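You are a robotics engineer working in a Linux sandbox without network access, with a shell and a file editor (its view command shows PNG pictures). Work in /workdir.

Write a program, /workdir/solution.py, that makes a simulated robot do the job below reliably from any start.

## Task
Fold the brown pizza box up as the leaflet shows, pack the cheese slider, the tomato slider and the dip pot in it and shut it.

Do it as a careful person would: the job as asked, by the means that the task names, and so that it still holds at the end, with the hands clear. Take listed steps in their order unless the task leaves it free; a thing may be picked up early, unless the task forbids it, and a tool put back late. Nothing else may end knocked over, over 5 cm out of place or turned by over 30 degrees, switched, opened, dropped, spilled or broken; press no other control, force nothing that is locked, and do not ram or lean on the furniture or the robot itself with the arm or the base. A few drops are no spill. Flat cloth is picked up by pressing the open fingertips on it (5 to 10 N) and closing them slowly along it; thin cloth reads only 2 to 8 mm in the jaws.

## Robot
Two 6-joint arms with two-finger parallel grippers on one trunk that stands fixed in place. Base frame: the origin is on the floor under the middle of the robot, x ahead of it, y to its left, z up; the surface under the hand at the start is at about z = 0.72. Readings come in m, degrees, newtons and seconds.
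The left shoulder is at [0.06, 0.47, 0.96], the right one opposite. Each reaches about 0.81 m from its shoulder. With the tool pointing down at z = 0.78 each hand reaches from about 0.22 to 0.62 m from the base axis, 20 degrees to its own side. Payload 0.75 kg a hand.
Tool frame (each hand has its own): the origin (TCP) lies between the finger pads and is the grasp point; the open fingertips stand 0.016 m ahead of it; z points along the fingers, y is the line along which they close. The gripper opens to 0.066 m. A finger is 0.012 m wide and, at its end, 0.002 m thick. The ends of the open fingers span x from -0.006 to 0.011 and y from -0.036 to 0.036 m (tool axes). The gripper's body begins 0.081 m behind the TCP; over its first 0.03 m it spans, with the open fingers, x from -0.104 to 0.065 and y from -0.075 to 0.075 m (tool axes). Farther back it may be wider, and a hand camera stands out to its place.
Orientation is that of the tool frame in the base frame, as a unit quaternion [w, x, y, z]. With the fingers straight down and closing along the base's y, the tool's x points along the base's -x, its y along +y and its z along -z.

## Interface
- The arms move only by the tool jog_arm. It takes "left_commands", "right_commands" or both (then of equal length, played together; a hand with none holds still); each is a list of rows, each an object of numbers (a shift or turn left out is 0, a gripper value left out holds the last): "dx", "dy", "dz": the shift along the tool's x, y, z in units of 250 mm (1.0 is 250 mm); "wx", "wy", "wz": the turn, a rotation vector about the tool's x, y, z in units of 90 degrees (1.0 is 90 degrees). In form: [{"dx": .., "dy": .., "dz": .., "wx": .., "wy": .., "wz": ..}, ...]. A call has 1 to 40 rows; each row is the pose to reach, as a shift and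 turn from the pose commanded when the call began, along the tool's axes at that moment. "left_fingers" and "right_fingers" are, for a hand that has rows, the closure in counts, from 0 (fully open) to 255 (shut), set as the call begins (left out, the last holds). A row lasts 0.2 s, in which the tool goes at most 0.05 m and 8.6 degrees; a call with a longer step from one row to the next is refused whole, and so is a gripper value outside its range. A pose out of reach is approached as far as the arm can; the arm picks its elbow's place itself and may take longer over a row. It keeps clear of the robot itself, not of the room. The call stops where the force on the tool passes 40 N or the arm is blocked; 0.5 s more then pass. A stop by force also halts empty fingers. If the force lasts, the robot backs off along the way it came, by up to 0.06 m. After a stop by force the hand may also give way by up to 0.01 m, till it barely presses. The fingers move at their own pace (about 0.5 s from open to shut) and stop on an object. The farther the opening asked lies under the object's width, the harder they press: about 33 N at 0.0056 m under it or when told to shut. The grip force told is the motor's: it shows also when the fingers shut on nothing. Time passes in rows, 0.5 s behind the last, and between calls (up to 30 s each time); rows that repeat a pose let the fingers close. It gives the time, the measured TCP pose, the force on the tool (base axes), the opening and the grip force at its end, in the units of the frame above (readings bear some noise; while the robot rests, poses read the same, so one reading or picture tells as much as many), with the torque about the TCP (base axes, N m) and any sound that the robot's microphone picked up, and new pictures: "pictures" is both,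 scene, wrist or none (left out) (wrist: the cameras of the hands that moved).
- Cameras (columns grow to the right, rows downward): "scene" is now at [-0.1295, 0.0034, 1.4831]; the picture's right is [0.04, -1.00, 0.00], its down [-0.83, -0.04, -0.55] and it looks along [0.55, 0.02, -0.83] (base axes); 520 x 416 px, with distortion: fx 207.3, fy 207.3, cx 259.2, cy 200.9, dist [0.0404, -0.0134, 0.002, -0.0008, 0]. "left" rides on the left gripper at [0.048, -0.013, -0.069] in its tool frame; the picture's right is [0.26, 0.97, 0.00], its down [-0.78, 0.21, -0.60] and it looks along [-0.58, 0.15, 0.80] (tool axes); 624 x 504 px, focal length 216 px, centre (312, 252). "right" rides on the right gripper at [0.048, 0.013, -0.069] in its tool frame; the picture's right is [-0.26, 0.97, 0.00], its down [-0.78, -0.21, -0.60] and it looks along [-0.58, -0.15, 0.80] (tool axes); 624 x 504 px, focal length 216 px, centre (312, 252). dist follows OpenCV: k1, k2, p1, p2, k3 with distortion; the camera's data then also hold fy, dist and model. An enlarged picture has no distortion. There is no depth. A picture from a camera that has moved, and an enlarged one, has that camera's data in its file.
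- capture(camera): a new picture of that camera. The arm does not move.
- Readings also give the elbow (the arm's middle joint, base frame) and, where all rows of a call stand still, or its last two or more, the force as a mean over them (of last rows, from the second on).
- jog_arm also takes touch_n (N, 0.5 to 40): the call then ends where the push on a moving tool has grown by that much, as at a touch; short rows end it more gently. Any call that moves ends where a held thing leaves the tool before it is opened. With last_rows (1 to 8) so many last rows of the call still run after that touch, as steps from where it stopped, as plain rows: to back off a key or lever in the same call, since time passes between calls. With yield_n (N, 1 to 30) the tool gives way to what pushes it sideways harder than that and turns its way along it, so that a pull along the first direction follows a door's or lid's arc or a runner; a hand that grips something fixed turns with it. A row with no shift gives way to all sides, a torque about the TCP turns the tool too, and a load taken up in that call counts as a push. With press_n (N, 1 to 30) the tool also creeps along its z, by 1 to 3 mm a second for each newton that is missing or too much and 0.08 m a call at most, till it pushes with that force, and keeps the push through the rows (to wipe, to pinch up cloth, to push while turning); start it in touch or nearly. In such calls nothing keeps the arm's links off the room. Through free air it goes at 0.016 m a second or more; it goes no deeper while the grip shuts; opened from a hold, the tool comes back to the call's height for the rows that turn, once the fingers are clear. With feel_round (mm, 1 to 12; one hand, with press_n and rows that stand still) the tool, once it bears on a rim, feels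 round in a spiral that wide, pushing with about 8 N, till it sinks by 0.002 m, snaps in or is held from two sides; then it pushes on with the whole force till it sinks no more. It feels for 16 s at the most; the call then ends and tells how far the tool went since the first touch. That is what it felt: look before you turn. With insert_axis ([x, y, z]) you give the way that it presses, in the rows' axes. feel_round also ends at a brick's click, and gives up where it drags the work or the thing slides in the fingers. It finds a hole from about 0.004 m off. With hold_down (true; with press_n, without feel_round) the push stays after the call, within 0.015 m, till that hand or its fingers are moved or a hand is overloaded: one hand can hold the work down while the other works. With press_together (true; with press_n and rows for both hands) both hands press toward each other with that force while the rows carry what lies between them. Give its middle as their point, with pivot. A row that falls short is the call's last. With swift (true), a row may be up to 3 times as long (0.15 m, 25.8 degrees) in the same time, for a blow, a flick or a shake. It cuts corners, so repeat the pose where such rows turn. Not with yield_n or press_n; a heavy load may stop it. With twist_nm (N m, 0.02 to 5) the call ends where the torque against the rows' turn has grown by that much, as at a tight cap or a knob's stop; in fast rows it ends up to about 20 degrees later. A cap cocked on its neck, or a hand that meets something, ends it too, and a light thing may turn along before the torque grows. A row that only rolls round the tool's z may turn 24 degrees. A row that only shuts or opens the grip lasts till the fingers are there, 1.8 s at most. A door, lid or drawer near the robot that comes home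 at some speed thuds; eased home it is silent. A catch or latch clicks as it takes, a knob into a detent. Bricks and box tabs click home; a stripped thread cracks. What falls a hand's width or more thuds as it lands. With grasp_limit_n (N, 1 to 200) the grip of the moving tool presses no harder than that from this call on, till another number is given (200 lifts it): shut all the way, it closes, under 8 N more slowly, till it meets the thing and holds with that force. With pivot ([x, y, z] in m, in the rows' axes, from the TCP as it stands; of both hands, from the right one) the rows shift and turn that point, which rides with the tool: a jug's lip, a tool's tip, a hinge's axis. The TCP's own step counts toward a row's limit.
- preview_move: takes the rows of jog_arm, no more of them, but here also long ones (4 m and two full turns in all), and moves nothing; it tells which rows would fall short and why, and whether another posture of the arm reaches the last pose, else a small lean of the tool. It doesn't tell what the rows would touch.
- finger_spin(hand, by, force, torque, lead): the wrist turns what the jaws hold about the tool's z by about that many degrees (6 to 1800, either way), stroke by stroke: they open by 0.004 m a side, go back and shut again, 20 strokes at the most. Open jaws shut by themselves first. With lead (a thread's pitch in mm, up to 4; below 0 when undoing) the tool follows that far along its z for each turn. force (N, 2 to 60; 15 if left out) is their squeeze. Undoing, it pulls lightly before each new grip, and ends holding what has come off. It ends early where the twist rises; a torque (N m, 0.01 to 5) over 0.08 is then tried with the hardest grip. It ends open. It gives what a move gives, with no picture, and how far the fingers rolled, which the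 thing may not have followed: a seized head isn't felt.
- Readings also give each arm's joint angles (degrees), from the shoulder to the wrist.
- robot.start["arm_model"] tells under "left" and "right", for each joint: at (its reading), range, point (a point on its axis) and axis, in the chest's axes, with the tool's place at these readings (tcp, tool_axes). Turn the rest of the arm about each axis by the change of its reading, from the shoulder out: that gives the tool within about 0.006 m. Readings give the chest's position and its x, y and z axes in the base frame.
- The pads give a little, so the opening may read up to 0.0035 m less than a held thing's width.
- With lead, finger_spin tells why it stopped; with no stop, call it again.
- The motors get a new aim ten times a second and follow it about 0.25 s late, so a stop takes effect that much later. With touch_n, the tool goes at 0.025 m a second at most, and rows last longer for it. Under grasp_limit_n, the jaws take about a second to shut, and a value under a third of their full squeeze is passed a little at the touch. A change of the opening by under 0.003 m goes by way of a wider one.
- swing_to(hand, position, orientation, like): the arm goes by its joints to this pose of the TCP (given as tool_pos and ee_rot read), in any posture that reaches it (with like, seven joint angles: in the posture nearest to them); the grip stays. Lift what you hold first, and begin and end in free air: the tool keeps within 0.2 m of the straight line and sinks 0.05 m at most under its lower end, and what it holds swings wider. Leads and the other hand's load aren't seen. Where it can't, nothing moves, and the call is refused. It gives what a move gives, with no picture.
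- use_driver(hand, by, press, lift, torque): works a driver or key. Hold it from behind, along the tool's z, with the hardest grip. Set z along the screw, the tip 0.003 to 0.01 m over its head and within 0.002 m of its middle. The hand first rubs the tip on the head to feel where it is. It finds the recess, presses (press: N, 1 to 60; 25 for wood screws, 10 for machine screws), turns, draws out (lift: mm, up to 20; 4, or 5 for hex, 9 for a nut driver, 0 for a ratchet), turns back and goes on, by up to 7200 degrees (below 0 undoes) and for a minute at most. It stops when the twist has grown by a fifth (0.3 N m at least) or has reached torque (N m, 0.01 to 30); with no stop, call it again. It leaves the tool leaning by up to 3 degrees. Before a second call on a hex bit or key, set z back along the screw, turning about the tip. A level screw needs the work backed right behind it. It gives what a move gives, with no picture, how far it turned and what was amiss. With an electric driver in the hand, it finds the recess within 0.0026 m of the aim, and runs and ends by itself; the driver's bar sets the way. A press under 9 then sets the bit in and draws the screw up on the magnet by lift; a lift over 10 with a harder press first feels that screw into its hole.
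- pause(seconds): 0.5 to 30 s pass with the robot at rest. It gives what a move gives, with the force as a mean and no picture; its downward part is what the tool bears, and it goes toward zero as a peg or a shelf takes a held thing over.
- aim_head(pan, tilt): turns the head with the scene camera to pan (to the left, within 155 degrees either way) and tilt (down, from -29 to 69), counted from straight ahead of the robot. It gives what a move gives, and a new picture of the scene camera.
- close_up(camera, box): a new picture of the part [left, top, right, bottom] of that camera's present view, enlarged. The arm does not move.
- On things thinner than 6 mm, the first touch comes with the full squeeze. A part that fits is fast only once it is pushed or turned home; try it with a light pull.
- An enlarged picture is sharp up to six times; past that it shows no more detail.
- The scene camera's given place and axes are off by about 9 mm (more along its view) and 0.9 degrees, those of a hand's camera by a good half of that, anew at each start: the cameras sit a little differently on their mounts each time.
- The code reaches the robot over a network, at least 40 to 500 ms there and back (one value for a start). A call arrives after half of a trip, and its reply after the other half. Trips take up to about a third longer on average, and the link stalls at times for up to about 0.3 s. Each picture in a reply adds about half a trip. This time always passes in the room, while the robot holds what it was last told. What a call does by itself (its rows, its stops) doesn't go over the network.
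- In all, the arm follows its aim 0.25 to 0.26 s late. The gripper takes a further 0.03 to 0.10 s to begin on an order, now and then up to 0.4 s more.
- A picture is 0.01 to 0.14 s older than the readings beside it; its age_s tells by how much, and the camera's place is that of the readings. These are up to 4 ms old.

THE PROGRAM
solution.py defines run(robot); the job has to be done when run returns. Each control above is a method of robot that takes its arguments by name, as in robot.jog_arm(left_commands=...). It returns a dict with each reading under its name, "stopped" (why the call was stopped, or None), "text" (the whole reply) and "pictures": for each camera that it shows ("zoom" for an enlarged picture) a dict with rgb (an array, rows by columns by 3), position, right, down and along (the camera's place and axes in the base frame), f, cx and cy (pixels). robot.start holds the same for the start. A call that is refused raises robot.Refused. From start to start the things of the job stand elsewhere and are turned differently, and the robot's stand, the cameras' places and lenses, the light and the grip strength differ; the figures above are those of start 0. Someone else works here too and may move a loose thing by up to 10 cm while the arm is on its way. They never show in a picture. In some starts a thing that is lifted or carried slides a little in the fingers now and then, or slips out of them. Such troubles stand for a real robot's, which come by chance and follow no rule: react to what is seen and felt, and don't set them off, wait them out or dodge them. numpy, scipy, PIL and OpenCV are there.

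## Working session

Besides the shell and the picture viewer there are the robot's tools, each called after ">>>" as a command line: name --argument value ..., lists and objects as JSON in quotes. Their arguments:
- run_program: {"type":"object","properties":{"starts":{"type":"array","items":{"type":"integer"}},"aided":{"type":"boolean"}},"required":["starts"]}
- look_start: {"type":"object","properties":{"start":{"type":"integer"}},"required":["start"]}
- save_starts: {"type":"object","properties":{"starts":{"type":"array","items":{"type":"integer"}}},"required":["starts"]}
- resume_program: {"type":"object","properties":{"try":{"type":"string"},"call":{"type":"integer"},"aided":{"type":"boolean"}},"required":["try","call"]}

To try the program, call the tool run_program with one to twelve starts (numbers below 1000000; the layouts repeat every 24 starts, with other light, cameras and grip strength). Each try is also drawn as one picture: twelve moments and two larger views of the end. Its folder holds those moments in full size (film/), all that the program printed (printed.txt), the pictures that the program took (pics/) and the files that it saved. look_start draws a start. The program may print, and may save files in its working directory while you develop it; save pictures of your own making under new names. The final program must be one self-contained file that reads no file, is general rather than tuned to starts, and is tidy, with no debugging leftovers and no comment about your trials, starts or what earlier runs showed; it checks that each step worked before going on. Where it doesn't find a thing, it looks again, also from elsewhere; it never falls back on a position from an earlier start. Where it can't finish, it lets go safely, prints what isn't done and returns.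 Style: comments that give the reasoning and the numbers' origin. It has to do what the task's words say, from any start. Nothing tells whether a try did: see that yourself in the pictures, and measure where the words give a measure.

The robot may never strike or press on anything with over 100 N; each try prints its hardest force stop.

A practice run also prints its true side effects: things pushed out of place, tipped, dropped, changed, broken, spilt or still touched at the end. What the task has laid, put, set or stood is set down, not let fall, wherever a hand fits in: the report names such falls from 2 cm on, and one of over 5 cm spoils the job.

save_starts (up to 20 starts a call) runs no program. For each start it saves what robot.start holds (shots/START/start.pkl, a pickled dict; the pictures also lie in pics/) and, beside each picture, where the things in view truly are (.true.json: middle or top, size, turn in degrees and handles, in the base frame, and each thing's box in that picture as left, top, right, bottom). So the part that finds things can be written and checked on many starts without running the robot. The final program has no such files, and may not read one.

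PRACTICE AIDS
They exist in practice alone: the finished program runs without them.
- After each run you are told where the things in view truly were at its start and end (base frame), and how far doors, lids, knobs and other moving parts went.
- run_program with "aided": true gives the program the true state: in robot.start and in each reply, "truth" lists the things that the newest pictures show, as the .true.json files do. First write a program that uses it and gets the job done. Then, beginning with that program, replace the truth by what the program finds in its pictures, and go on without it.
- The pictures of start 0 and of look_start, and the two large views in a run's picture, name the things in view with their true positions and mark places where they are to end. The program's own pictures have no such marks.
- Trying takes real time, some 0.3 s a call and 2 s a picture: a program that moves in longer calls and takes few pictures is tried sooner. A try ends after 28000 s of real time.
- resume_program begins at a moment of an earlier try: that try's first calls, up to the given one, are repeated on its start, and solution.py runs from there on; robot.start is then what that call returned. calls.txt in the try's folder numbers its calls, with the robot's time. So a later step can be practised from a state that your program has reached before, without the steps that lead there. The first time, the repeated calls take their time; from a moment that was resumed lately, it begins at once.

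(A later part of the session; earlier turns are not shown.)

```bash
cd /workdir; sed -n 341,680p src/f_fold.py
```

```text
        """
        corner = np.array([4.9 * np.sign(R[2, 0]), 0, 0])

        def way(angle, axes):
            return Way(crease.point(angle, reach, along) - outer_finger(axes, crease.out, FOLD_GAP) - axes @ corner, axes,
                       fold_force(angle, 0, 176, reach) * crease.normal(angle) - EDGE_PUSH * crease.radial(angle), 3)

        ways = [way(0, first), way(5, first), way(8, frame(R[:, 2], first[:, 1])), way(9, R)]
        self.engage_edge(arm, first, ways[0].tip, ways[0].force, crease.out)
        return ways + [way(angle, R) for angle in range(12, 34, 3)]

    def overbend(self, name, rest):
        """How far to bend a crease for it to rest at 'rest': further each time that it has stayed short."""
        now, last = self.box.angles[name], self.peaks.get(name, 0)
        more = np.clip((rest - now) / 0.64, 6, 15) if last and now > rest_after(last) - 20 else 0
        return max(peak_for(rest), last + more)

    def check_edge(self, arm):
        """An edge that bears on the finger pushes the jaws open, which the gripper's motor feels."""
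        if self.reply[arm.name + '_grip_force'] < 0.5:
            raise Miss('the edge slipped off the finger')

    def lift(self, arm, ways, up=UP):
        """Follow ways that lift something, and on by what the arm trails them: a centimetre, when it is stretched."""
        self.trace(arm, 'lift', ways)
        last = ways[-1]
        for _ in range(2):
            if not arm.holding:
                self.check_edge(arm)
            low = (ways[-1].tip - arm.pose(arm.measured())[0]) @ up
            if low > 2:
                last = last._replace(tip=last.tip + up * min(low, 18))
                self.trace(arm, 'lift', [last])

    def raise_panel(self, name, rest):
        """Fold a panel up from the table and past its place."""
        peak, crease, start = self.overbend(name, rest), self.box.crease(name), self.box.angles[name]
        alongs = np.linspace(-1, 1, 5) * SPREAD[name[:4]]
        hold, arm, first, (R, swing, along) = self.plan_lift(
            name, lambda *how: self.edge_stroke(name, 0, peak, *how), alongs, (100, 120, 140, 155),
            20 if start < 8 else 45)
        self.press(hold)
        if start < 8:
            self.lift(arm, self.start_lift(arm, first, R, crease, PANELS[name].reach, along))
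            tip = arm.pose()[0]
            self.move(arm, Way(tip, R), Way(tip + crease.out * 18, R))
            start = 6
        steps = self.edge_stroke(name, start, peak, R, swing, along)
        self.engage_edge(arm, R, steps[0][1].tip, steps[0][1].force, crease.out)
        self.trace(arm, name, [way for _, way in steps[:5]])
        if start < 30:
            self.check_edge(arm)
        self.trace(arm, name, [way for _, way in steps[5:]])
        self.box, self.peaks[name] = self.box.folded({name: rest_after(peak)}), peak
        self.take(self.robot.pause(seconds=10))
        back = [way for box, way in steps if box.angles[name] > rest_after(peak) - 20][::-3]
        self.move(arm, *[Way(way.tip, way.R, step=20) for way in back[1:]])

    def ear_stroke(self, name, peak, lean, flip):
        """Box and way for each step that turns a pinched ear, the wrist leaning toward the ear's crease.

        The jaws reach 13 mm down and cross the top edge 39 mm from the crease, which leaves the inner finger
        room up to 156 degrees. On the way they bring the side wall to 87 degrees, where the ear's lower edge
        still clears the card under it.
        """
        side, steps = PANELS[name].parent, []
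        start, upright = self.box.angles[name], self.box.angles[side]
        for angle in np.linspace(start, peak, int((peak - start) / 5.9) + 2):
            box = self.box.folded({name: angle, side: np.interp(angle, [start, start + 25], [upright, 87])})
            crease = box.folded({side: min(box.angles[side] + 5, 87)}).crease(name)
            up = crease.along * np.sign(crease.along[2])
            z = np.multiply.outer(sin(lean), crease.radial(angle)) - np.multiply.outer(cos(lean), up)
            u, v = np.sign(PANELS[name].hinge)
            steps.append((box, Way(box.at(u * (88.2 + 39), v * 150.2, CARD / 2, name) + z * 13,
                                   frame(z, np.multiply.outer(flip, crease.normal(angle))))))
        return steps

    def turn_ear(self, name, rest):
        """Pinch an ear and roll the hand about its crease. A mere push would lean the softer side wall over."""
        peak, gap = min(self.overbend(name, rest), 156), 20 if name == 'back ear+' else 30
        lean, flip = np.tile(np.arange(-15, 28, 3.0), 2), np.repeat([1, -1], 15)
        steps = self.ear_stroke(name, peak, lean, flip)
        boxes, ways = zip(*[steps[k] for k in np.linspace(0, len(steps) - 1, 7).astype(int)])
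        tips, R = stacked(ways)
        u, v = np.sign(PANELS[name].hinge)
        spots = [(a, b) for a in (-40, 0, 40, 55) for b in (-40, 0, 40) if np.hypot(a - 75 * u, b - 70 * v) > 125]
        spots += [(a, b) for a in (165, 178, 193) for b in (30, 55, 68, 82)]
        work, hold = self.team([(self.rate(arm, R, tips, 20, boxes, [name, PANELS[name].parent], abs(lean) / 5),
                                 self.pressing_plans(self.other(arm), spots, list(boxes[::3]))) for arm in self.arms])
        arm, steps = work.arm, self.ear_stroke(name, peak, lean[work.index], flip[work.index])
        self.press(hold, 16)
        first = steps[0][1]
        self.hover(arm, first.tip - first.R[:, 2] * 32, first.R, gap)
        self.move(arm, first)
        self.pinch(arm)
        self.trace(arm, name, [way for _, way in steps], gap=0, grasp_limit_n=200)
        self.box, self.peaks[name] = self.box.folded({name: rest_after(peak) - 3}), peak
        self.take(self.robot.pause(seconds=15))
        self.move(arm, *[way for box, way in steps[-2::-1] if box.angles[name] > rest_after(peak) - 6])
        self.release(arm, 24)

    def strip(self, wall, top):
        """The box with its front wall at an angle, and the two creases of the wall top sharing the angle 'top'."""
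        return self.box.folded({'front wall': wall, 'wall top': top / 2, 'inner wall': top / 2})

    def strip_stroke(self, R, swing, along):
        """Box and way for each step that raises the front wall, from the free edge of the inner wall on.

        A push out there would fold the wall top over before the wall is up. So as soon as that edge is off
        the table, the finger goes in under it, as near to the wall top as lets the other finger clear the ears.
        """
        foot, steps = self.box.crease('front wall'), []
        walls = np.linspace(max(self.box.angles['front wall'], 22), 89, 12)
        for wall, top, lever in [(0, 0, 51.5), (0, 34, 51.5)] + [(wall, 22, 6) for wall in walls]:
            box = self.strip(wall, top)
            finger = box.crease('inner wall').point(top / 2, lever, along)
            steps.append((box, Way(finger - outer_finger(R, foot.out, FOLD_GAP), R,
                                   0.8 * fold_force(wall, 0, 196, 68) * foot.normal(wall))))
        return steps

    def raise_strip(self):
        hold, arm, first, (R, swing, along) = self.plan_lift('front wall', self.strip_stroke, STRIP_SPOTS,
                                                             (110, 130, 150))
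        self.press(hold)
        ways, out = [way for _, way in self.strip_stroke(R, swing, along)[2:]], self.box.axes()[0]
        edge = self.box.at(204.8, along, 0, 'inner wall')
        if edge[2] < TABLE + 8:
            self.lift(arm, self.start_lift(arm, first, R, self.strip(0, 0).crease('wall top'), 58.3, along))
        else:
            beside = edge - outer_finger(R, out, FOLD_GAP) + out * 12
            self.hover(arm, beside + UP * 15, R, FOLD_GAP)
            self.move(arm, Way(beside - UP * min(edge[2] - TABLE - 1, 20), R))
        self.trace(arm, 'front wall', [ways[0]._replace(force=-3 * out, step=7)] + ways[1:])
        self.box = self.strip(rest_after(89), 15)
        self.take(self.robot.pause(seconds=12))
        tip = ways[-1].tip
        self.move(arm, *[Way(tip + out * ahead + UP * up, R, step=15) for ahead, up in ((35, 5), (65, 35), (70, 70))])

    def tuck_stroke(self, side, flip, along):
        """Box, way and opening for each step that folds the wall top over and the inner wall down.

        The inner finger first presses hard just inside the wall top, which bends that alone, then goes out on
        the inner wall and leads it down. The hand leans outward, so that the other finger gets behind the front
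        wall; closing, it keeps that from springing back, and the wall top ends up between the two.
        """
        out, steps = self.box.axes()[0], []
        rest = [self.box.angles[name] for name in STRIP]
        # The three angles, how far out on the inner wall the finger is, the hand's lean and its downward push.
        keys = [(78, 14, 12, 35, 28, 0), (86, 22, 19, 35, 28, 1), (88, 34, 27, 35, 28, 2), (88, 47, 29, 35, 30, 3),
                (88, 57, 30, 34, 33, 3), (88, 58, 30, 24, 35, 5), (88, 60, 30, 15, 35, 7), (88, 72, 36, 14, 33, 10),
                (88, 82, 46, 16, 29, 10), (88, 86, 58, 21, 22, 8), (89, 86, 68, 30, 13, 5), (89, 86, 72, 44, 4, 2)]
        keys = [(*rest, 34, 28, 0)] * 2 + keys
        for k, (wall, top, inner, lever, lean, push) in enumerate(keys):
            box, R = self.box.folded(dict(zip(STRIP, (wall, top, inner)))), tilted(out, lean + 0 * side, side, flip)
            crease, foot = box.crease('inner wall'), box.crease('front wall')
            finger = crease.point(inner, lever, along)
            if k < 2:       # down beside the free edge, then in under it
                finger += out * (20 * crease.radial(inner) @ out + 12) + UP * 25 * (k == 0)
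            gap = 56
            if k > 1 and top + inner > 80:
                gap = (finger - foot.point(wall, 0)) @ foot.normal(wall) / cos(lean + wall - 90) + 1
            steps.append((box, Way(finger + outer_finger(R, out, gap), R, -UP * push), gap))
        return steps

    def tuck_strip(self):
        side, flip = np.tile(np.arange(-28, 29, 2.0), 2), np.repeat([0, 180], 29)
        spots, options = [(a, b) for a in (-60, -45, -30) for b in (-40, -20, 0, 20, 40)], []
        for along in (50,):
            steps = self.tuck_stroke(side, flip, along)
            boxes, ways, _ = zip(*[steps[k] for k in np.linspace(0, len(steps) - 1, 7).astype(int)])
            tips, R = stacked(ways)
            options += [([plan._replace(index=(plan.index, along)) for plan in self.rate(
                arm, R, tips, 40, boxes, STRIP, abs(abs(side) - 20) / 3)],
                self.pressing_plans(self.other(arm), spots, [box for box, _, _ in steps[2:11]])) for arm in self.arms]
        work, hold = self.team(options)
        arm, (i, along) = work.arm, work.index
        steps = self.tuck_stroke(side[i], flip[i], along)
        self.press(hold)
        self.hover(arm, *steps[0][1][:2], steps[0][2])
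        for _, way, gap in steps[1:]:
            self.trace(arm, 'front wall', [way], gap=gap)
        self.box = self.box.folded(TUCKED)
        self.seat_tabs(arm, along, steps[-1][1].R)
        self.release(arm, 30)

    def seat_tabs(self, arm, along, R):
        """Squeeze the foot of the inner wall home.

        The tabs are 2 mm too long to pass and scrape over the base. A slight lift eases that,
        and an outward pull adds to the squeeze.
        """
        out, gap = self.box.axes()[0], self.opening(arm)
        self.trace(arm, 'front wall', [Way(self.box.at(93 - gap / 2, along, 9), R, -UP * 3)] * 3, gap=gap + 2)
        for pull in (0, 3, 5, 7, 0, 7, 9, 0, 9, 11):
            gap = self.opening(arm)
            if gap < 11:
                return
            self.trace(arm, 'front wall', [Way(self.box.at(96 - gap / 2, along, 12), R, UP * 3 + out * pull)] * 4, gap=0)
        raise Miss('the inner wall did not come home')

    def push_tabs(self):
        """A hard squeeze at the wall's foot brings the tabs over their slots; under a light one they can be pushed in.

        The jaws lean in a little, so that they bear on the foot of the inner wall and not on its top.
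        """
        upright = self.box.folded({'front wall': self.rng.uniform(91, 93)})
        arm, (way, away) = self.take_hold([upright], ['front wall'], 44.5, 200)
        for push in (0, 10, 18):
            self.move(arm, Way(way.tip - UP * push / 8, way.R, -UP * push), gap=0, rest=4, grasp_limit_n=10)
            self.show(arm, 'tabs')
        self.move(arm, way)
        self.release(arm, 32)
        self.move(arm, away)

    def bring(self, place, slack=6):
        """Slide the box to a place where the hands have room: by a wall if one stands, else flat."""
        walls = ('side-', 'side+', 'front wall') if self.box.ground == 'base' else ('front wall',)
        walls = [name for name in walls if self.box.angles[name] > 60]
        slides = 0
        while slides < 4 and norm((self.box.place - place) * [1, 1, 2.5]) > slack:
            self.attempt('slide the box', lambda: self.shift(place, walls) if walls else self.drag(place))
            slides += 1
        return slides

    def fold(self, name, rest, least, how, place, slack):
        self.insist(f'fold the {name}', lambda: self.box.angles[name] > least, lambda: how(name, rest), name, 9,
                    place, slack)

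    def clear_place(self, name, wish, arm):
        """A place near the wished one where the named panel can swing up, and that arm can work at it."""
        works = []
        for along, side in itertools.product(np.array([-1, 0, 1]) * SPREAD[name[:4]], (-18.0, 18.0)):
            steps = self.edge_stroke(name, 0, 145, tilted(self.box.crease(name).out, 13.0, side), 15, along)
            tips, R = (np.array(part) for part in zip(*[way[:2] for _, way in steps[::11]]))
            works.append((arm, FOLD_GAP, tips, R))
        return self.best_place(wish, [self.box.folded({name: angle}) for angle in (0, 45, 60, 85)], 8, works)

    def fold_sides(self):
        for name, wish, arm, slack in (('side-', (311, -191, 45), self.right, 16),
                                       ('side+', (345, -215, 42), self.left, 6)):
            self.fold(name, 85, 82, self.raise_panel, self.clear_place(name, wish, arm), slack)

    def fold_ears(self):
        """Once the ear next to the robot's plate is in, the box can come nearer to the left arm."""
        way = self.ear_stroke('back ear+', 90, np.array([9.0]), np.array([1]))[0][1]
        R = tilted(self.box.axes()[1], np.array([30.0]), 0.0, 90.0)
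        place = self.best_place((378, -205, 46), [self.box], 5, [(self.right, 20, way.tip, way.R)],
                                [(self.left, 0, self.box.at(u, 80)[None], R) for u in (180, 195)])
        self.fold('back ear+', 91, 84, self.turn_ear, place, 7)
        place = self.best_place((305, -160, 47), [self.box], 12)
        for name, least in (('front ear+', 81), ('front ear-', 81), ('back ear-', 84)):
            self.fold(name, 91, least, self.turn_ear, place, 12)

    def fold_front(self):
        R = tilted(self.box.axes()[0], np.array([10, 15]), np.array([-3, 20]))
        works = [(self.left, FOLD_GAP, np.array([self.box.at(193, v)] * 2), R) for v in STRIP_SPOTS]
        place = self.best_place((310, -175, 48), [self.box], 8, works)
        self.insist('raise the front wall', lambda: self.box.angles['front wall'] > 42, self.raise_strip,
                    'front wall', 9, place, 9)
        self.save('strip')
        self.insist('fold the inner wall down until both tabs click', lambda: self.clicks >= 2,
                    lambda: self.push_tabs() if self.box.tucked else self.tuck_strip(), 'front wall', 9, place, 16)

    def pitched(self, pitch, place, bend=0.0):
        """The box with its nose up. Its lid lies flat on the table once the pitch has passed the crease's bend."""
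        return Box(place, 'lid', self.box.angles | {'back wall': max(pitch, bend)}, max(bend - pitch, 0))

    def rock_up(self):
        """Fold the back wall by tipping the rest of the box up about its crease.

        The box stays nose up, as far as the crease keeps its bend. So it can slide on over the things in
        front of it, which brings its lid out from under the robot's plate, flat and in reach.
        """
        start, bend, peak = self.box.place, self.box.angles['back wall'], 97
        end = self.best_place(LID_PLACE, [self.pitched(NOSE_UP - 5, start)], 12)
        pitches = np.r_[np.linspace(bend * (self.box.ground == 'lid'), peak, 13), np.linspace(peak, NOSE_UP, 7)[1:]]
        shares = np.interp(np.maximum.accumulate(pitches) - pitches[0], [0, 20, 45, peak], [0, 0.5, 0.95, 1])
        boxes = [self.pitched(pitch, start + (end - start) * share, bend) for pitch, share in zip(pitches, shares)]
        arm, ways = self.take_hold(boxes, ['front wall'], 38, 200)
        self.box = boxes[-1]
        self.trace(arm, ('back wall', 'lid', 'back ear+', 'side+', 'side-', 'front wall', 'inner wall'), ways[:13])
        self.take(self.robot.pause(seconds=10))
        self.move(arm, *ways[13:-1])
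        self.release(arm, 32)
        self.move(arm, ways[-1])

    def fold_back(self):
        self.insist('fold the back wall', lambda: self.box.ground == 'lid' and self.box.angles['back wall'] > 25,
                    self.rock_up, 'back wall', 4)

    def start_flap(self, name, rest):
        """The right wrist is too straight at the flap to lift its edge by friction.

        So that hand holds the flap down instead, while the left one raises the lid by its wing.
        """
        angles = np.r_[np.linspace(0, peak_for(rest), 5), np.linspace(rest, 0, 3)]
        boxes = [Box(self.box.place, name, self.box.angles | {name: angle, 'wing+': 74}) for angle in angles]
        spots = [(u, v) for u in (-336, -344) for v in (-45, -25, -5, 15)]
        work, hold = self.team([(self.holding_plans(self.left, boxes, 'wing+', 24, swivel=True),
                                 self.pressing_plans(self.right, spots, boxes[:5:2]))])
        self.press(hold, 20)
        arm, ways, hinge = work.arm, self.grab(work, 10), self.box.crease(name)
        # The box's weight, the crease and the twist in the pinch take about 4.5 N; the stretched arm is soft.
        lifts = [way._replace(force=4.5 * unit(np.cross(hinge.along, way.tip - hinge.middle))) for way in ways[1:5]]
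        self.lift(arm, lifts, unit(lifts[-1].force))
        self.box = self.box.folded({name: rest})
        self.take(self.robot.pause(seconds=3))
        self.move(arm, ways[5])
        self.move(hold.arm, Way(hold.tips[0], hold.R), Way(hold.tips[0] + UP * 35 - hold.R[:, 2] * 20, hold.R))
        self.trace(arm, (name, 'lid', 'back wall', 'wing+'), ways[6:-1])
        self.release(arm, 32)
        self.move(arm, ways[-1])

    def fold_lid(self):
        """The wings have to stand upright to go in. The flap is left short, so that it rubs and holds the lid."""
        steps = [('wing-', 83, 81, self.raise_panel, self.right, 14), ('wing+', 78, 68, self.raise_panel, self.left, 14),
                 ('flap', 20, 11, self.start_flap, self.right, 12), ('flap', 62, 55, self.raise_panel, self.right, 9),
                 ('wing+', 83, 81, self.raise_panel, self.left, 14)]        # it has been bent back as a handle
        for name, rest, least, how, arm, slack in steps:
            self.fold(name, rest, least, how, self.clear_place(name, LID_PLACE, arm), slack)
            self.save(name + str(rest))

    def rock_down(self):
        """Put the box back on its base. The lid rises as the nose comes down, and passes the robot's plate."""
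        start, pitch, boxes = self.box.place, self.box.angles['back wall'], [self.box]
        for share, way in ((0.15, 0.1), (0.3, 0.25), (0.45, 0.45), (0.6, 0.65), (0.75, 0.85), (0.88, 1), (1, 1)):
            shape = Box(start, 'lid', self.box.angles, pitch * share)
            place = self.best_place(start + (PACKING_PLACE - start) * way, [shape], 12)
            boxes.append(Box(place, 'lid', self.box.angles, pitch * share))
        self.note('down', [(b.place, round(min(s.distance(rim_points(b)).min() for s in self.room()))) for b in boxes])
        arm, ways = self.take_hold(boxes, ['front wall'], 38, 200)
        self.move(arm, *ways[:-1], rest=1)
        self.box = Box(place, 'base', self.box.angles)
        self.release(arm, 32)
        self.move(arm, ways[-1])

    def stand(self):
        self.insist('put the box on its base', lambda: self.box.ground == 'base', self.rock_down, 'back wall', 4)
```

```bash
cd /workdir; cat src/g_pack.py src/z_run.py; cat dev/harness.py dev/t1.py dev/mk.py
```

```text
# ---------------------------------------------------------------- packing and shutting

# The items' shapes as circles (radius, height), measured in pictures, and the colours that show them:
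# a slider has far more red than blue, the pot's lid far more red than green.
Item = namedtuple('Item', 'radius height circles colour')
SLIDER = Item(27.5, 42.0, ((25, 2), (27, 10), (27.5, 27), (22, 36), (10, 41)), (0, 2, 0.85))
POT = Item(26.0, 28.0, ((26, 28),), (0, 1, 0.6))
ITEMS = {'cheese slider': SLIDER, 'tomato slider': SLIDER, 'dip pot': POT}
FLOOR = TABLE + 3.5     # the tray's and the box's alike
GENTLE_GRIP = 4.0       # buns dent from 7 N on
LOOSE_GAP = 62.0        # lets an item go without shoving its neighbours
GRIP_HEIGHT = 27.0      # of the TCP over an item's underside
CARRY_HEIGHT = 69.0     # of an item's underside: just over the walls
# Places in the box (u, v) that keep an item a centimetre from where the flap and the wings come down.
SLOTS = [(u, v) for u in (-42, -22, -2, 18, 38) for v in (-50, -25, 0, 25, 50)]


def item_slab(name, foot):
    radius, height = ITEMS[name].radius - 3, ITEMS[name].height
    return Slab([(radius * cos(a), radius * sin(a)) for a in range(0, 360, 30)], height, t=np.array(foot, float))


def silhouette(item, foot, eye, step):
    """Points on an item's outline, seen from the eye, and outward steps there."""
    around = np.c_[cos(np.arange(0, 360, 10)), sin(np.arange(0, 360, 10))]
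    cloud = np.concatenate([np.c_[around * radius, np.full(36, FLOOR + height)] for radius, height in item.circles])
    outward = around @ frame(foot - eye, np.array([0.0, 1, 0]))[:, :2].T
    return cloud[(cloud @ outward.T).argmax(0)], outward * step


def find_item(views, item, foot, reach, taken=()):
    """Where such an item stands, within reach of 'foot' and not at a place taken; None if none shows."""
    images = [view.stronger(*item.colour) for view in views]
    for reach, step in ((reach, 7), (9, 1.5), (2, 0.5)):
        places = grid([*foot[:2], 0], reach, step)
        for other in taken:
            places = places[norm(places[:, :2] - other[:2]) > (48 if step > 2 else 0)]
        place, contrast = best_match([(view, image, *silhouette(item, foot, view.eye, step + 1.5))
                                      for view, image in zip(views, images)], places)
        foot = np.r_[place[:2], FLOOR]
        NOTES.append(round(contrast, 2))
        if step > 2 and contrast < 0.3:
            return None
    return foot


NOTES = []


class Packer(Folder):
    def survey(self):
        """Find the three items, wherever they are. Of the two sliders, the tomato one shows more red."""
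        middle = np.array([520.0, 0.0, FLOOR])
        for tries in range(3):
            views = [self.zoom_view(middle, 430)] + [self.hand_view(arm) for arm in self.arms if tries]
            feet = []
            for item in (POT, SLIDER, SLIDER):
                foot = find_item(views, item, middle, 400, feet)
                feet += [] if foot is None else [foot]
            if len(feet) == 3:
                break
            self.look_around()
        else:
            raise GiveUp('the sliders and the dip pot are not all to be seen')
        red, body = views[0].stronger(*POT.colour), grid([0, 0, 18], 27, 1.5)
        feet[1:] = sorted(feet[1:], key=lambda foot: sample(red, views[0].project(foot + body)).mean())
        self.note('survey', feet, [sample(red, views[0].project(foot + body)).mean() for foot in feet])
        for name, foot in zip(('dip pot', 'cheese slider', 'tomato slider'), feet):
            self.things[name] = item_slab(name, foot)
        if not any(map(self.packed, ITEMS)):
            self.things['tray'] = find_tray(views[0], np.mean(feet, axis=0))

    def spot(self, arm, name):
        """From close above, the hand's own camera tells best where its fingers will meet the item."""
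        foot = find_item([self.hand_view(arm)], ITEMS[name], self.things[name].t, 14)
        self.note('spot', name, foot)
        if foot is None:
            raise Miss(f'the {name} is not where it was')
        return foot

    def packed(self, name):
        u, v, _ = self.box.axes() @ (self.things[name].t - self.box.at(0, 0))
        return abs(u + 2) < 60 and abs(v) < 68

    def grips(self, foot, gap, *gone):
        """Either hand's poses at an item that stands at 'foot', worst first; 'index' tells how the item is held."""
        lean, veer, flip = (a.ravel() for a in np.meshgrid(np.arange(0, 50, 3.5), np.arange(-90, 91, 10), (90, 270)))
        things, plans = self.things, []
        self.things = {name: slab for name, slab in things.items() if name not in (*gone, 'tray')}
        for arm in self.arms:
            R = rot(2, np.radians(veer)) @ tilted(unit((arm.shoulder - foot) * [1, 1, 0]), lean, 0 * lean, flip)
            tips = np.array([foot, [*foot[:2], TABLE + CARRY_HEIGHT]]) + UP * GRIP_HEIGHT + (R @ TIP)[:, None]
            plans += [plan._replace(index=(arm, lean[plan.index], flip[plan.index])) for plan in self.rate(
                arm, R, tips, gap, [self.box], ['base'], lean / 6 + abs(veer) / 20, len(R))][::-1]
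        self.things = things
        return plans

    def plan_packing(self, name):
        """The poses at the item and at its slot, chosen so that those still to come find room for the fingers too.

        The hand leans alike in both, so the item stays level.
        """
        names = [name] + [other for other in ITEMS if other != name and not self.packed(other)]
        feet = np.array([self.box.at(*slot) for slot in SLOTS] + [self.things[n].t for n in ITEMS if n not in names])
        picks = [{plan.index: plan for plan in self.grips(self.things[other].t, FULL_GAP, *names[:k + 1])}
                 for k, other in enumerate(names)]
        places, scores, crowding = {}, {}, {}
        for slot, foot in enumerate(feet[:len(SLOTS)]):
            plans = self.grips(foot, LOOSE_GAP, *ITEMS)
            if plans:
                places[slot] = plans
                scores[slot] = [np.array([min(plan.score, pick[plan.index].score) if plan.index in pick and
                                          abs(plan.q - pick[plan.index].q).max() < 2.2 else -np.inf for plan in plans])
                                for pick in picks]
                balls = np.array([plan.balls[0] for plan in plans])[:, None] - feet[:, None]
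                clear = np.maximum(norm(balls[..., :2]) - 27.5, balls[..., 2] - 42) - RADII
                crowding[slot] = 3 * np.maximum(6 - clear.min(-1), 0)
        best, taken = (-np.inf,), list(range(len(SLOTS), len(feet)))
        for slots in itertools.permutations(places, len(names)):
            apart = min(norm(a - b) for a, b in itertools.combinations(feet[[*slots, *taken]], 2))
            if apart > 59:
                values = [scores[slot][k] - crowding[slot][:, [*slots[:k], *taken]].sum(1) for k, slot in enumerate(slots)]
                worth = min(map(np.max, values)) + np.mean([value.max() for value in values]) + 2 * min(apart, 68)
                if worth > best[0]:
                    best = worth, places[slots[0]][values[0].argmax()]
        if len(best) == 1:
            raise Miss(f'no hand can take the {name} to a free place in the box')
        self.note('worth', round(best[0]))
        return picks[0][best[1].index], best[1]

    def pack_item(self, name):
        pick, place = self.plan_packing(name)
        arm, (grasp, lifted, placed, over) = pick.arm, [Way(tip, plan.R) for plan in (pick, place) for tip in plan.tips]
        self.note('carry', name, arm.name, round(pick.score), round(place.score), 'lean', np.degrees(np.arccos(-grasp.R[2, 2])), 'slot', self.local(placed.tip - placed.R @ TIP))
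        self.make_room(arm, np.r_[pick.q, place.q])
        self.hover(arm, *lifted[:2], FULL_GAP)
        shift = self.spot(arm, name) - self.things[name].t
        grasp, lifted = (way._replace(tip=way.tip + shift) for way in (grasp, lifted))
        self.approach(arm, grasp, ITEMS[name].height - 2)
        self.show(arm, 'grasp')
        arm.holding = True
        self.move(arm, gap=0, rest=8, grasp_limit_n=GENTLE_GRIP)
        self.show(arm, 'shut')
        self.check_held(arm, name)
        try:
            self.move(arm, lifted._replace(step=15), over._replace(step=20))
            self.check_held(arm, name)
            self.check_place()
            self.approach(arm, placed._replace(tip=placed.tip - UP), 12)
            self.show(arm, 'placed')
        except Miss:
            if self.opening(arm) > ITEMS[name].radius:      # still held: put it back rather than let it fall
                tip, R = arm.pose()
                self.move(arm, Way(np.r_[tip[:2], lifted.tip[2]], R), lifted._replace(step=20), grasp)
            raise
        self.things[name] = item_slab(name, placed.tip - placed.R @ TIP - UP * GRIP_HEIGHT)
        self.release(arm, LOOSE_GAP)
        self.move(arm, over._replace(step=15))

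    def approach(self, arm, way, height):
        """Come straight down to a way, taking out what the arm is off at some height above it."""
        above = way._replace(tip=way.tip + UP * height)
        self.move(arm, above._replace(tip=above.tip + UP * 6, step=15), rest=1)
        self.settle(arm)
        self.move(arm, above, way._replace(step=6), rest=1)

    def check_held(self, arm, name):
        if self.opening(arm) < ITEMS[name].radius:
            raise Miss(f'the {name} is not in the fingers')

    def pack(self):
        """Each time all three are looked for anew: one may have been moved, or have slipped out on the way."""
        for _ in range(8):
            self.survey()
            if self.bring(self.best_place(PACKING_PLACE, [self.box], 12), 35):
                self.survey()
            names = [name for name in ITEMS if not self.packed(name)]
            if not names:
                return
            self.attempt(f'pack the {names[0]}', lambda: self.pack_item(names[0]))
            self.save(names[0].split()[0])
        raise GiveUp(f'could not pack the {names[0]}')

    def lid_stroke(self, back, side, flip, along):
        """Box, way and opening for each step that swings the lid over and leads its flap in behind the front wall.

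        The rear finger pushes the lid up and slides toward its end, which pulls the back wall upright before the
        wings reach the ears. Then it slides back, and the front finger comes down on the flap and bends it in.
        """
        out, steps = self.box.axes()[0], []
        wall, lid, flap = (self.box.angles[name] for name in ('back wall', 'lid', 'flap'))
        # Back wall, lid and flap, how far the rear finger is from the lid's end, the lean, the opening and the push.
        keys = [(wall + (90 - wall) * f, lid + (38 - lid) * f, flap, np.interp(f, [0, 0.6, 1], [18, 36, 15]),
                 -back * (1 - f), 66, 0) for f in np.linspace(0, 1, 13)]
        keys += [(90, 45, flap, 14, 0, 66, 0), (90, 53, flap, 16, 0, 66, 0), (90, 59, flap, 32, 0, 66, 0),
                 (90, 64, flap, 48, 2, 66, 1), (90, 66, 85, 53, 7, 62, 3), (90, 67, 100, 55, 11, 57, 5),
                 (90, 68, 110, 55, 13, 52, 6), (90, 73, 108, 55, 12, 53, 6), (90, 78, 105, 55, 10, 54, 6)]
        for wall, lid, flap, depth, lean, gap, push in keys:
            box, R = self.box.folded({'back wall': wall, 'lid': lid, 'flap': flap}), tilted(out, lean + 0 * side, side, flip)
            crease = box.crease('lid')
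            tip = under_edge(crease.point(lid, PANELS['lid'].reach, -along), crease.radial(lid), -out, depth, R, gap)
            steps.append((box, Way(tip, R, crease.normal(lid) * min(lid / 30, 1.4) - out * push), gap))
        return steps

    def shut_lid(self):
        n, out, options = 150, self.box.axes()[0], []
        back, side, flip = self.rng.uniform(-15, 25, n), self.rng.uniform(-25, 25, n), self.rng.choice([0, 180], n)
        for along in (-30, 0):
            steps = self.lid_stroke(back, side, flip, along)
            boxes, ways, _ = zip(*[steps[k] for k in np.linspace(0, len(steps) - 1, 8).astype(int)])
            tips, R = stacked(ways)
            plans = self.rate(self.right, R, tips, FULL_GAP, boxes, ('lid', 'flap', *STRIP), abs(side) / 4 + abs(back) / 8)
            options.append(([plan._replace(index=(plan.index, along)) for plan in plans],
                            self.ridge_plans(self.left, 90, (80, 86), [self.box, steps[-1][0]])))
        work, hold = self.team(options)
        arm, (i, along) = work.arm, work.index
        steps = self.lid_stroke(back[i], side[i], flip[i], along)
        self.press(hold, 16)
        first = steps[0][1]
        self.hover(arm, first.tip - out * 8 - first.R[:, 2] * 30, first.R, FULL_GAP)
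        self.move(arm, first._replace(tip=first.tip - out * 8))
        names = ('back wall', 'lid', 'flap', 'wing+', 'wing-')
        self.trace(arm, names, [way for _, way, gap in steps[:15]])
        for _, way, gap in steps[15:]:
            self.trace(arm, names, [way], gap=gap)
        self.box = self.box.folded({'back wall': 90, 'lid': 78, 'flap': 90})
        self.trace(arm, names, [way._replace(force=-UP)], gap=FULL_GAP)
        holder = hold.arm
        self.move(holder, Way(hold.tips[0], hold.R), Way(hold.tips[0] + UP * 20 + out * 25, hold.R))
        R = tilted(out, 0.0, side[i], flip[i])
        self.trace(arm, names, [Way(self.box.at(60, along, height), R, -UP * push, 5)
                                for height, push in ((74, 3), (66, 5), (59, 8), (58, 10))])
        self.take(self.robot.pause(seconds=20))
        self.box = self.box.folded({'lid': 90})
        self.trace(arm, names, [Way(self.box.at(60, along, height), R) for height in (62, 75, 110)])

    def shut(self):
        self.insist('shut the lid', lambda: self.box.angles['lid'] > 84, self.shut_lid, 'lid', 3,
                    self.best_place(PACKING_PLACE, [self.box], 12), 45)


def run(robot):
    worker = Packer(robot)
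    steps = [('find the box', worker.find_bearings), ('find what goes into it', worker.survey),
             ('fold the sides up', worker.fold_sides), ('fold the ears in', worker.fold_ears),
             ('fold the front wall up and over', worker.fold_front), ('fold the back wall up', worker.fold_back),
             ('fold the wings and the flap in', worker.fold_lid), ('put the box on its base', worker.stand),
             ('pack the sliders and the dip pot', worker.pack), ('shut the lid', worker.shut)]
    try:
        while steps:
            steps[0][1]()
            steps.pop(0)
        print('The box is folded, packed and shut.')
    except (GiveUp, Miss) as trouble:
        print(f'Stopped: {trouble}. Not done: {"; ".join(what for what, _ in steps)}.')
    finally:
        worker.stand_clear()
import pickle, time
np.set_printoptions(precision=1, suppress=True, linewidth=200)
TRUE={'left side':'side-','right side':'side+','left front ear':'front ear-','right front ear':'front ear+','left back ear':'back ear-','right back ear':'back ear+','left lid wing':'wing-','right lid wing':'wing+','lid flap':'flap'}
SHORT=lambda k:''.join(w[0] for w in k.split()).upper()+k[-1]*(k[-1] in'+-')
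I=lambda v:'['+' '.join('%.0f'%x for x in v)+']'
CAP=1950
class Counting:
    def __init__(s,robot,n=0): s._r=robot; s.start=robot.start; s.Refused=robot.Refused; s.n=n; s.known={}; s.fresh={}
    def __getattr__(s,k):
        f=getattr(s._r,k)
        def g(**a):
            r=f(**a); s.n+=1; s.learn(r); return r
        return g
    def learn(s,r):
        s.last=r.get('truth')
        for t in r.get('truth') or []:
            k=t['name'].replace('brown pizza box','').strip() or 'base'; k=TRUE.get(k,k); s.known[k]=s.fresh[k]=t
def true_box(fresh,box):
    ang={k:t['now'] for k,t in fresh.items() if 'now' in t and k in PANELS}; b=box.folded(ang); P=[];Q=[]
    for k,t in fresh.items():
        if k=='base': P.append(b.at(0,0,1.5,'base')); Q.append(t['centre'])
        elif k in PANELS and k in('side+','side-','front wall','back wall','lid','flap'): P.append(b.crease(k).middle); Q.append(t['pivot'])
    if len(P)<3: return b,None
    P=np.array(P);Q=np.array(Q)*1000+[0,0,.5]; p=P[:,:2]-P[:,:2].mean(0); q=Q[:,:2]-Q[:,:2].mean(0)
    a=np.arctan2(np.sum(p[:,0]*q[:,1]-p[:,1]*q[:,0]),np.sum(p*q)); R=rot(2,a)[:2,:2]
    return b.moved(np.r_[Q[:,:2].mean(0)+R@(b.place[:2]-P[:,:2].mean(0)),b.place[2]+np.degrees(a)]),abs(Q[:,2]-P[:,2]).max()
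def known_things(T):
    o={}
    for k in('cheese slider','tomato slider','dip pot'):
        if k in T: c=np.array(T[k]['centre'])*1000; o[k]=item_slab(k,np.r_[c[:2],c[2]-T[k]['size'][2]*500])
    if 'order tray' in T: t=T['order tray']; o['tray']=Slab(rectangle(-50,50,-135,135),9,rot(2,np.radians(t['yaw'])),np.r_[np.array(t['centre'][:2])*1000,TABLE])
    if 'pizza box leaflet' in T: c=np.array(T['pizza box leaflet']['centre'])*1000; yaw=T['pizza box leaflet']['yaw']
    else: c=np.array([420,-500,853.]); yaw=-135
    R=rot(2,np.radians(yaw))@rot(0,np.radians(54)); o['leaflet']=Slab(rectangle(-210,210,-200,164),60,R,c-R[:,2]*60)
    return o
class Dev(TOP):
    def __init__(s,robot,state=None):
        s.log=open('log.txt','w'); s.rec=[]; s.shots=[]; s.off=np.zeros(3); s.fine=s.both=s.rescue=False; s.told={}
        c=Counting(robot); c.learn(robot.start)
        if state: c.start=state['stub']
        super().__init__(c)
        if state:
            for arm,d in zip(s.arms,state['arms']): arm.__dict__.update(d)
            s.box=Box(*state['box']); s.robot.n=state['n']; s.things={k:item_slab(k,np.r_[v[3][:2],max(v[3][2],723)]) if k in ITEMS else Slab(*v) for k,v in state['things'].items()}
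            s.__dict__.update({{'shift':'off'}.get(k,k):v for k,v in state['more'].items()}); s.scene=View(state['scene'],None,None); s.scene.R,s.scene.eye=s.camera(s.scene,s.errors)
    def say(s,*a): print(s.robot.n,*a,file=s.log,flush=True)
    def save(s,name):
        v=s.scene; R,e=v.told
        pickle.dump(dict(arms=[a.__dict__ for a in s.arms],box=(s.box.place,s.box.ground,s.box.angles),n=s.robot.n,things={k:(t.corners,t.thickness,t.R,t.t) for k,t in s.things.items()},
            more={k:getattr(s,k) for k in('errors','off','peaks','clicks') if hasattr(s,k)},scene=dict(right=R[:,0],down=R[:,1],along=R[:,2],position=e/1000,f=v.focal[0],cx=v.centre[0],cy=v.centre[1],dist=v.lens,rgb=None)),open(f'state_{name}.pkl','wb'))
        s.say('STATE',name,'t=%.0f'%s.reply.get('t',0))
    def take(s,r):
        for l in r['text'].split('\n'):
            if getattr(s,'reply',None) is not None and l and not l.startswith(('t:','left_','right_','chest','head pan','left joints allow','right joints allow','stops so far','picture','scene','left:','right:','truth','zoom')): s.say('|',l[:220])
        if r.get('t',0)>CAP: raise RuntimeError('cap')
        return super().take(r)
    def play(s,paths,gaps=None,**k):
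        try: super().play(paths,gaps,**k)
        finally:
            for a in paths: s.rec.append((s.robot.n,a.name,a.q,a.measured(),a.sliding,a.force,np.array(s.reply[a.name+'_wrist_force']),a.sent,a.offsets))
            pickle.dump(s.rec,open('rec.pkl','wb'))
    def view(s,picture,arm=None):
        v=super().view(picture,arm)
        s.shots.append(dict(n=s.robot.n,arm=arm and arm.name,pic={k:x for k,x in picture.items() if k!='rgb'},read=[a.read for a in s.arms],gaps=[a.gap for a in s.arms],errors=s.errors,box=s.box and (s.box.place,s.box.ground,s.box.angles),truth=s.robot.last))
        pickle.dump(s.shots,open('shots.pkl','wb')); return v
    def note(s,what,*a):
        if what=='team':
            sc,w,h=a
            if w is None: s.say('team none'); return
            d=lambda p:f"{p.arm.name[0]} {p.score:.0f} at {I(s.local(p.tips[0])[:2])} z {I(100*(s.box.axes()@p.R.reshape(-1,3,3)[-1][:,2])[:2])}"
            s.say(f'team {sc:.0f} apart {arm_to_arm(w.balls[:,None],h.balls).min():.0f}:',d(w),'|',d(h))
        elif what=='look': s.judge(*a)
        elif what=='check':
            if norm(a[0])>9: s.say('   check',a[0])
        elif what=='survey': s.red=a[1]
        elif what=='spot': s.say('   spot',a[0],s.item_error(*a),NOTES[:]); NOTES.clear()
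        else: s.say(what,*a)
    def local(s,p): return s.box.axes()@(p-s.box.at(0,0,0))
    def show(s,arm,tag=''):
        p=arm.pose(arm.measured())[0]; A=s.box.axes()
        s.say(' ',tag,arm.name[0],'tip',I(s.local(p)),'err',I(A@(p-arm.pose()[0])),'ff',I(A@arm.force),'F',I(A@s.reply[arm.name+'_wrist_force']),'gap %.1f'%s.opening(arm),'grip',s.reply[arm.name+'_grip_force'])
    def tell(s,tag=''):
        b,dz=true_box(s.robot.fresh,s.box)
        s.say('   T',tag,b.place+s.off,'' if dz is None or dz<2.5 else f'dz {dz:.0f}',' '.join(f"{SHORT(k)}={t['now']:.0f}" for k,t in sorted(s.robot.fresh.items()) if abs(t.get('now',0))>0.5))
        return b
    def peek(s,tag='',cam='scene'):
        s.robot.fresh={}; s.robot.capture(camera=cam); return s.tell(tag)
    def trace(s,arm,name,ways,**k):
        if not s.fine: s.move(arm,*ways,rest=1,**k); s.show(arm,name); return
        for i in range(0,len(ways),s.fine):
            s.robot.fresh={}; s.move(arm,*ways[i:i+s.fine],pictures='both' if s.both else 'scene',**k); k={}; F=s.robot.fresh
            names=('front wall','wall top','inner wall','side+','side-') if name=='front wall' else (name,) if isinstance(name,str) else name
            s.show(arm,' '.join('%s=%.0f'%(SHORT(n),F[n]['now']) for n in names if n in F))
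    def look_around(s,panel=None):
        s.robot.fresh={}; return super().look_around(panel)
    def look(s,panel=None,before=None):
        try: super().look(panel,before)
        except GiveUp:
            if not s.rescue: raise
            s.say('BAD gave up')
        if s.rescue and s.bad: s.box=s.bad
    def judge(s,box,shares):
        F=s.robot.fresh; s.bad=None; al=lambda b:' '.join(f"{SHORT(k)}={a:.0f}" for k,a in b.angles.items() if abs(a)>3 and k!='inner wall')
        if not F: s.say('   L',np.round(shares,2).tolist(),box.place,box.ground[0],al(box)); return
        T,dz=true_box(F,box)
        if dz and dz>8:
            T2,dz2=true_box(F,Box(box.place,'lid' if box.ground=='base' else 'base',box.angles))
            if dz2<dz: T,dz=T2,dz2
        d=box.place-T.place-s.off; top=lambda b:b.angles['wall top']+b.angles['inner wall']
        e={SHORT(k):box.angles[k]-T.angles[k] for k in PANELS if k not in('wall top','inner wall') and k in F}; e['top']=(top(box)-top(T))/2
        if norm(d*[1,1,3])>9 or max(map(abs,e.values()))>9 or (T.ground!=box.ground and T.angles['back wall']>5): s.bad=T.moved(T.place+s.off)
        s.say('   L'+' BAD'*bool(s.bad),np.round(shares,2).tolist(),I(T.place+s.off),T.ground[0]+(f' dz {dz:.0f}' if dz and dz>3 else ''),' '.join(f"{SHORT(k)}={t['now']:.0f}" for k,t in sorted(F.items()) if abs(t.get('now',0))>2 and abs(t['now']-s.told.get(k,0))>2),'| err',d,' '.join(f'{k}{v:+.0f}' for k,v in e.items() if abs(v)>2.5))
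        s.told.update({k:t['now'] for k,t in F.items() if 'now' in t and abs(t['now']-s.told.get(k,0))>2})
    def item_error(s,name,foot):
        t=s.robot.known.get(name); return I(foot[:2]-np.array(t['centre'][:2])*1000-s.off[:2]) if t and foot is not None else foot
    def survey(s):
        NOTES.clear(); super().survey(); t=s.robot.known.get('order tray'); r=s.things['tray']
        s.say('   survey',[s.item_error(k,s.things[k].t) for k in ITEMS],[I(s.local(s.things[k].t)[:2]) for k in ITEMS if s.packed(k)],NOTES[::3],'red',np.round(s.red,2).tolist(),'tray',t and (I(r.t[:2]-np.array(t['centre'][:2])*1000-s.off[:2]),round((np.degrees(np.arctan2(r.R[1,0],r.R[0,0]))-t['yaw']+90)%180-90))); NOTES.clear()
    def begin(s):
        s.find_bearings(); b,_=true_box(s.robot.known,s.box); s.off=(s.box.place-b.place)*bool(s.robot.known)
        L=s.things['leaflet']; t=s.robot.known.get('pizza box leaflet')
        s.say('cal',I(s.box.place),'off truth',s.off,'leaflet',t and I(L.world([0,0,60])-np.array(t['centre'])*1000),'offsets',I(np.degrees(s.left.offsets)),I(np.degrees(s.right.offsets)))
        s.survey(); s.save('cal')
_init=View.__init__
def _vi(s,p,arm,balls): _init(s,p if p['rgb'] is not None else dict(p,rgb=np.zeros((416,520,3),np.uint8)),arm,balls)
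View.__init__=_vi
def AB(a,b,h=45): return np.array([(a+b)/2**.5,(a-b)/2**.5,h])
def run(robot):
    global STATE
    if not robot.start.get('t'): STATE=None
    if STATE:
        q=np.radians([np.delete(robot.start[n+'_joint angles'],2)*Arm(n).signs for n in('left','right')])
        STATE=min(STATE,key=lambda st:abs(np.array([a['read'] for a in st['arms']])-q).sum())
    d=Dev(robot,STATE)
    try: test(d)
    except Exception as e:
        import traceback; d.say(traceback.format_exc()[-900:])
    d.say('END t=%.0f cpu %.0f'%(d.reply.get('t',0),time.process_time()))
def test(d):
    d.rescue=False
    if not STATE: d.begin()
    else: d.look()
    A=lambda k:d.box.angles[k]
    if A('front wall')<80:
        if A('back ear+')<30: d.fold_sides(); d.save('sides')
        if A('front wall')<8: d.fold_ears(); d.save('ears')
        d.fold_front(); d.save('front')
    if A('wing+')<80 or d.box.ground=='lid':
        d.fold_back(); d.save('up')
        d.fold_lid(); d.stand(); d.save('down')
    d.pack(); d.shut(); d.stand_clear()
import sys,glob,pickle,base64,re
# mk.py test.py [state.pkl ...]
s=''.join(open(f).read() for f in sorted(glob.glob('/workdir/src/[a-y]_*.py')))
top=re.findall(r'^class (\w+)\((?:Watcher|Folder|Packer|Closer|Mover|Tracker|Finder)\)',s,re.M)[-1]
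s+=f'TOP={top}\n'+open('/workdir/dev/harness.py').read()+open(sys.argv[1]).read()
if len(sys.argv)>2:
    stub=pickle.load(open('/workdir/shots/1/start.pkl','rb')); stub.pop('arm_model'); stub['text']=''
    for p in stub['pictures'].values(): p['rgb']=None
    S=[dict(pickle.load(open(f,'rb')),stub=stub) for f in sys.argv[2:]]
    s+="\nimport base64\nSTATE=pickle.loads(base64.b64decode('%s'))\n"%base64.b64encode(pickle.dumps(S)).decode(); print('resume call',[st['n'] for st in S])
else: s+='\nSTATE=None\n'
open('/workdir/solution.py','w').write(s)
```

```bash
cd /workdir; grep -h "would meet\|out of reach" runs/056_start*/log.txt | cut -c1-260 | sed 's/^[0-9]* //' | sed 's/[0-9.]\+/N/g' | sort | uniq -c | sort -rn | head; echo; grep -c "would meet" runs/05[3-6]_start*/log.txt; sed -n '/STATE sides/,$p' runs/056_start91/log.txt | head -40 | cut -c1-230; cat dev/crash.py | head -60
```

```text
      9 | right hand out of reach, approached as far as the arm can: row N (row N: the arm would meet the robot's body; short by N m and N degrees)

runs/053_start1/log.txt:0
runs/053_start13/log.txt:0
runs/053_start15/log.txt:0
runs/053_start16/log.txt:0
runs/053_start17/log.txt:0
runs/054_start48/log.txt:0
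runs/055_start48/log.txt:0
runs/056_start72/log.txt:0
runs/056_start73/log.txt:0
runs/056_start75/log.txt:0
runs/056_start76/log.txt:0
runs/056_start79/log.txt:0
runs/056_start80/log.txt:0
runs/056_start81/log.txt:0
runs/056_start85/log.txt:0
runs/056_start89/log.txt:0
runs/056_start91/log.txt:9
runs/056_start93/log.txt:0
runs/056_start95/log.txt:0
154 STATE sides t=329
154 hold 30 right
159   pinch r tip [-9 98 31] err [-1 -0 -2] ff [0 0 0] F [2 1 5] gap 2.1 grip 14.8
167    L BAD [0.76] [384 -207 41] b  | err [-2.3 -1.8  0. ] BE++18 W-+3 top+3
167 team 66 apart 73: r 17 at [-129 100] z [14 -12] | l 19 at [178 82] z [-14 -43]
174 | right hand out of reach, approached as far as the arm can: row 4 (row 4: the arm would meet the robot's body; short by 0.009 m and 0.0 degrees)
174 miss fold the back ear+ the right hand fell short
180    L [0.77] [384 -208 41] b BE+=-13 S+=82 | err [-2.6 -1.   0. ] L+3 W-+5
180 team 60 apart 87: r 8 at [-128 114] z [14 -12] | l 22 at [178 55] z [4 -42]
187 | right hand out of reach, approached as far as the arm can: row 3 (row 3: the arm would meet the robot's body; short by 0.011 m and 0.0 degrees)
187 miss fold the back ear+ the right hand fell short
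193    L [0.83] [383 -208 41] b  | err [-1.2 -0.3 -0.1] L+3
193 team 60 apart 102: r 10 at [-128 113] z [14 -12] | l 20 at [165 68] z [-7 -52]
200 | right hand out of reach, approached as far as the arm can: row 3 (row 3: the arm would meet the robot's body; short by 0.009 m and 0.0 degrees)
200 miss fold the back ear+ the right hand fell short
206    L [0.86] [383 -207 41] b  | err [-2.1 -1.2 -0.2] L+3 W-+6 top+3
206 team 61 apart 136: r 9 at [-128 113] z [14 -12] | l 22 at [193 55] z [-16 -44]
213 | right hand out of reach, approached as far as the arm can: row 3 (row 3: the arm would meet the robot's body; short by 0.009 m and 0.0 degrees)
213 miss fold the back ear+ the right hand fell short
219    L [0.83] [383 -207 41] b  | err [-1.4 -0.8  0. ] L+3 W-+5
219 team 60 apart 84: r 8 at [-128 113] z [14 -12] | l 22 at [178 55] z [-15 -41]
226 | right hand out of reach, approached as far as the arm can: row 2 (row 2: the arm would meet the robot's body; short by 0.003 m and 0.0 degrees)
226 miss fold the back ear+ the right hand fell short
232    L [0.82] [382 -206 41] b  | err [-1.4 -0.3 -0.1] F-3 BE++4 top+3
232 team 59 apart 111: r 7 at [-129 111] z [14 -12] | l 22 at [178 55] z [-16 -44]
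239 | right hand out of reach, approached as far as the arm can: row 2 (row 2: the arm would meet the robot's body; short by 0.004 m and 0.0 degrees)
239 miss fold the back ear+ the right hand fell short
245    L BAD [0.8] [382 -206 41] b  | err [-1.1  0.2  0. ] BE++12
245 team 63 apart 114: r 10 at [-129 105] z [14 -12] | l 22 at [165 82] z [-9 -32]
252 | right hand out of reach, approached as far as the arm can: row 2 (row 2: the arm would meet the robot's body; short by 0.004 m and 0.0 degrees)
252 miss fold the back ear+ the right hand fell short
258    L [0.85] [382 -205 42] b  | err [-1.4 -0.4  0. ] F-4 BE++3
258 team 56 apart 107: r 6 at [-129 111] z [14 -12] | l 20 at [178 55] z [-4 -57]
265 | right hand out of reach, approached as far as the arm can: row 3 (row 3: the arm would meet the robot's body; short by 0.008 m and 0.0 degrees)
265 miss fold the back ear+ the right hand fell short
271    L [0.85] [382 -205 42] b  | err [-1.5 -1.  -0.1] L+3 F-5 W-+5 top+3
271 team 57 apart 71: r 5 at [-128 113] z [14 -12] | l 22 at [178 68] z [-5 -43]
278 | right hand out of reach, approached as far as the arm can: row 3 (row 3: the arm would meet the robot's body; short by 0.009 m and 0.0 degrees)
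278 miss fold the back ear+ the right hand fell short
284    L [0.84] [382 -205 42] b  | err [-1.4 -0.9 -0. ] L+3 F-6 BE++5 W-+5
# runs solution.py against an ideal kinematic robot, to catch crashes before a remote run
import sys,os,pickle,copy
src=open('/workdir/solution.py').read(); G={}; exec(compile(src,'/workdir/solution.py','exec'),G); globals().update(G)
os.makedirs('/tmp/dry',exist_ok=True); os.chdir('/tmp/dry')
class Ideal:
    Refused=RuntimeError
    def __init__(s):
        s.start=pickle.load(open('/workdir/shots/%s/start.pkl'%(sys.argv[1] if len(sys.argv)>1 else 1),'rb')); s.start['t']=float(bool(STATE)); s.r=dict(s.start,text='',truth=[]); s.arms={h:Arm(h) for h in('left','right')}; s.pose={}
        for k,h in enumerate(s.arms):
            w,x,y,z=s.r[h+'_ee_rot']; s.put(h,*(STATE[0]['arms'][k]['sent'] if STATE else (np.array(s.r[h+'_tool_pos'])*1000,Rotation.from_quat([x,y,z,w]).as_matrix())))
    def put(s,h,p,R):
        s.pose[h]=p,R; a=s.arms[h]; q=a.solve(p+R@TIP,R)
        if not np.isfinite(q).all(): print('command out of reach',h); return
        s.r[h+'_tool_pos']=list(p/1000); s.r[h+'_ee_rot']=list(np.roll(Rotation.from_matrix(R).as_quat(),1)); s.r[h+'_joint angles']=list(np.insert(np.degrees(q*a.signs),2,0))
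    def jog_arm(s,**k):
        for h in s.arms:
            if h+'_commands' in k:
                c=k[h+'_commands'][-1]; p,R=s.pose[h]; s.put(h,p+R@[c['dx'],c['dy'],c['dz']]*250,R@turn(np.array([c['wx'],c['wy'],c['wz']])*np.pi/2))
            if h+'_fingers' in k: s.r[h+'_finger_gap']=np.interp(k[h+'_fingers'],[0,80,160,255],[.066,.045,.024,.002])
        s.r['t']+=0.9+0.2*max(len(k.get(h+'_commands',[])) for h in s.arms); return dict(s.r)
    def pause(s,seconds): s.r['t']+=seconds; return dict(s.r)
    def aim_head(s,**k): return dict(s.r)
    def capture(s,camera): return dict(s.r)
    def close_up(s,camera,box): return dict(s.r,pictures={'zoom':s.start['pictures']['scene']})
import json,glob
def truths(n):
    T={}
    for f in glob.glob(f'/workdir/shots/{n}/pics/*.true.json'):
        for t in json.load(open(f))['things']: T.setdefault(t['name'],t)
    return T
D=G['Dev']; n0=int(sys.argv[1]) if len(sys.argv)>1 else 1
D.locate=lambda s,views,box,panel,reach:(box.folded({n:a+12*(n[:4]=='wing' and 70<a<86) for n,a in box.angles.items()}),0.9)
fit0=D.fit; D.fit=lambda s,views,box,*a,**k:(box,s.errors,0.9)
G['find_leaflet']=lambda *a:known_things(truths(n0))['leaflet']; G['slide_box']=lambda v,b,*a:b
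def survey(s):
    if 'dip pot' not in s.things: s.things.update(known_things(truths(n0)))
D.survey=survey; D.spot=lambda s,arm,name:s.things[name].t
tabs=D.push_tabs
def push_tabs(s): tabs(s); s.clicks+=2
D.push_tabs=push_tabs
G['Dev'].check_edge=G['Dev'].check_held=lambda *a:None
G['run'](Ideal()); L=open('log.txt').read().split('\n'); print('\n'.join(l[:200] for l in L[-int(os.environ.get('N',12)):]))
```

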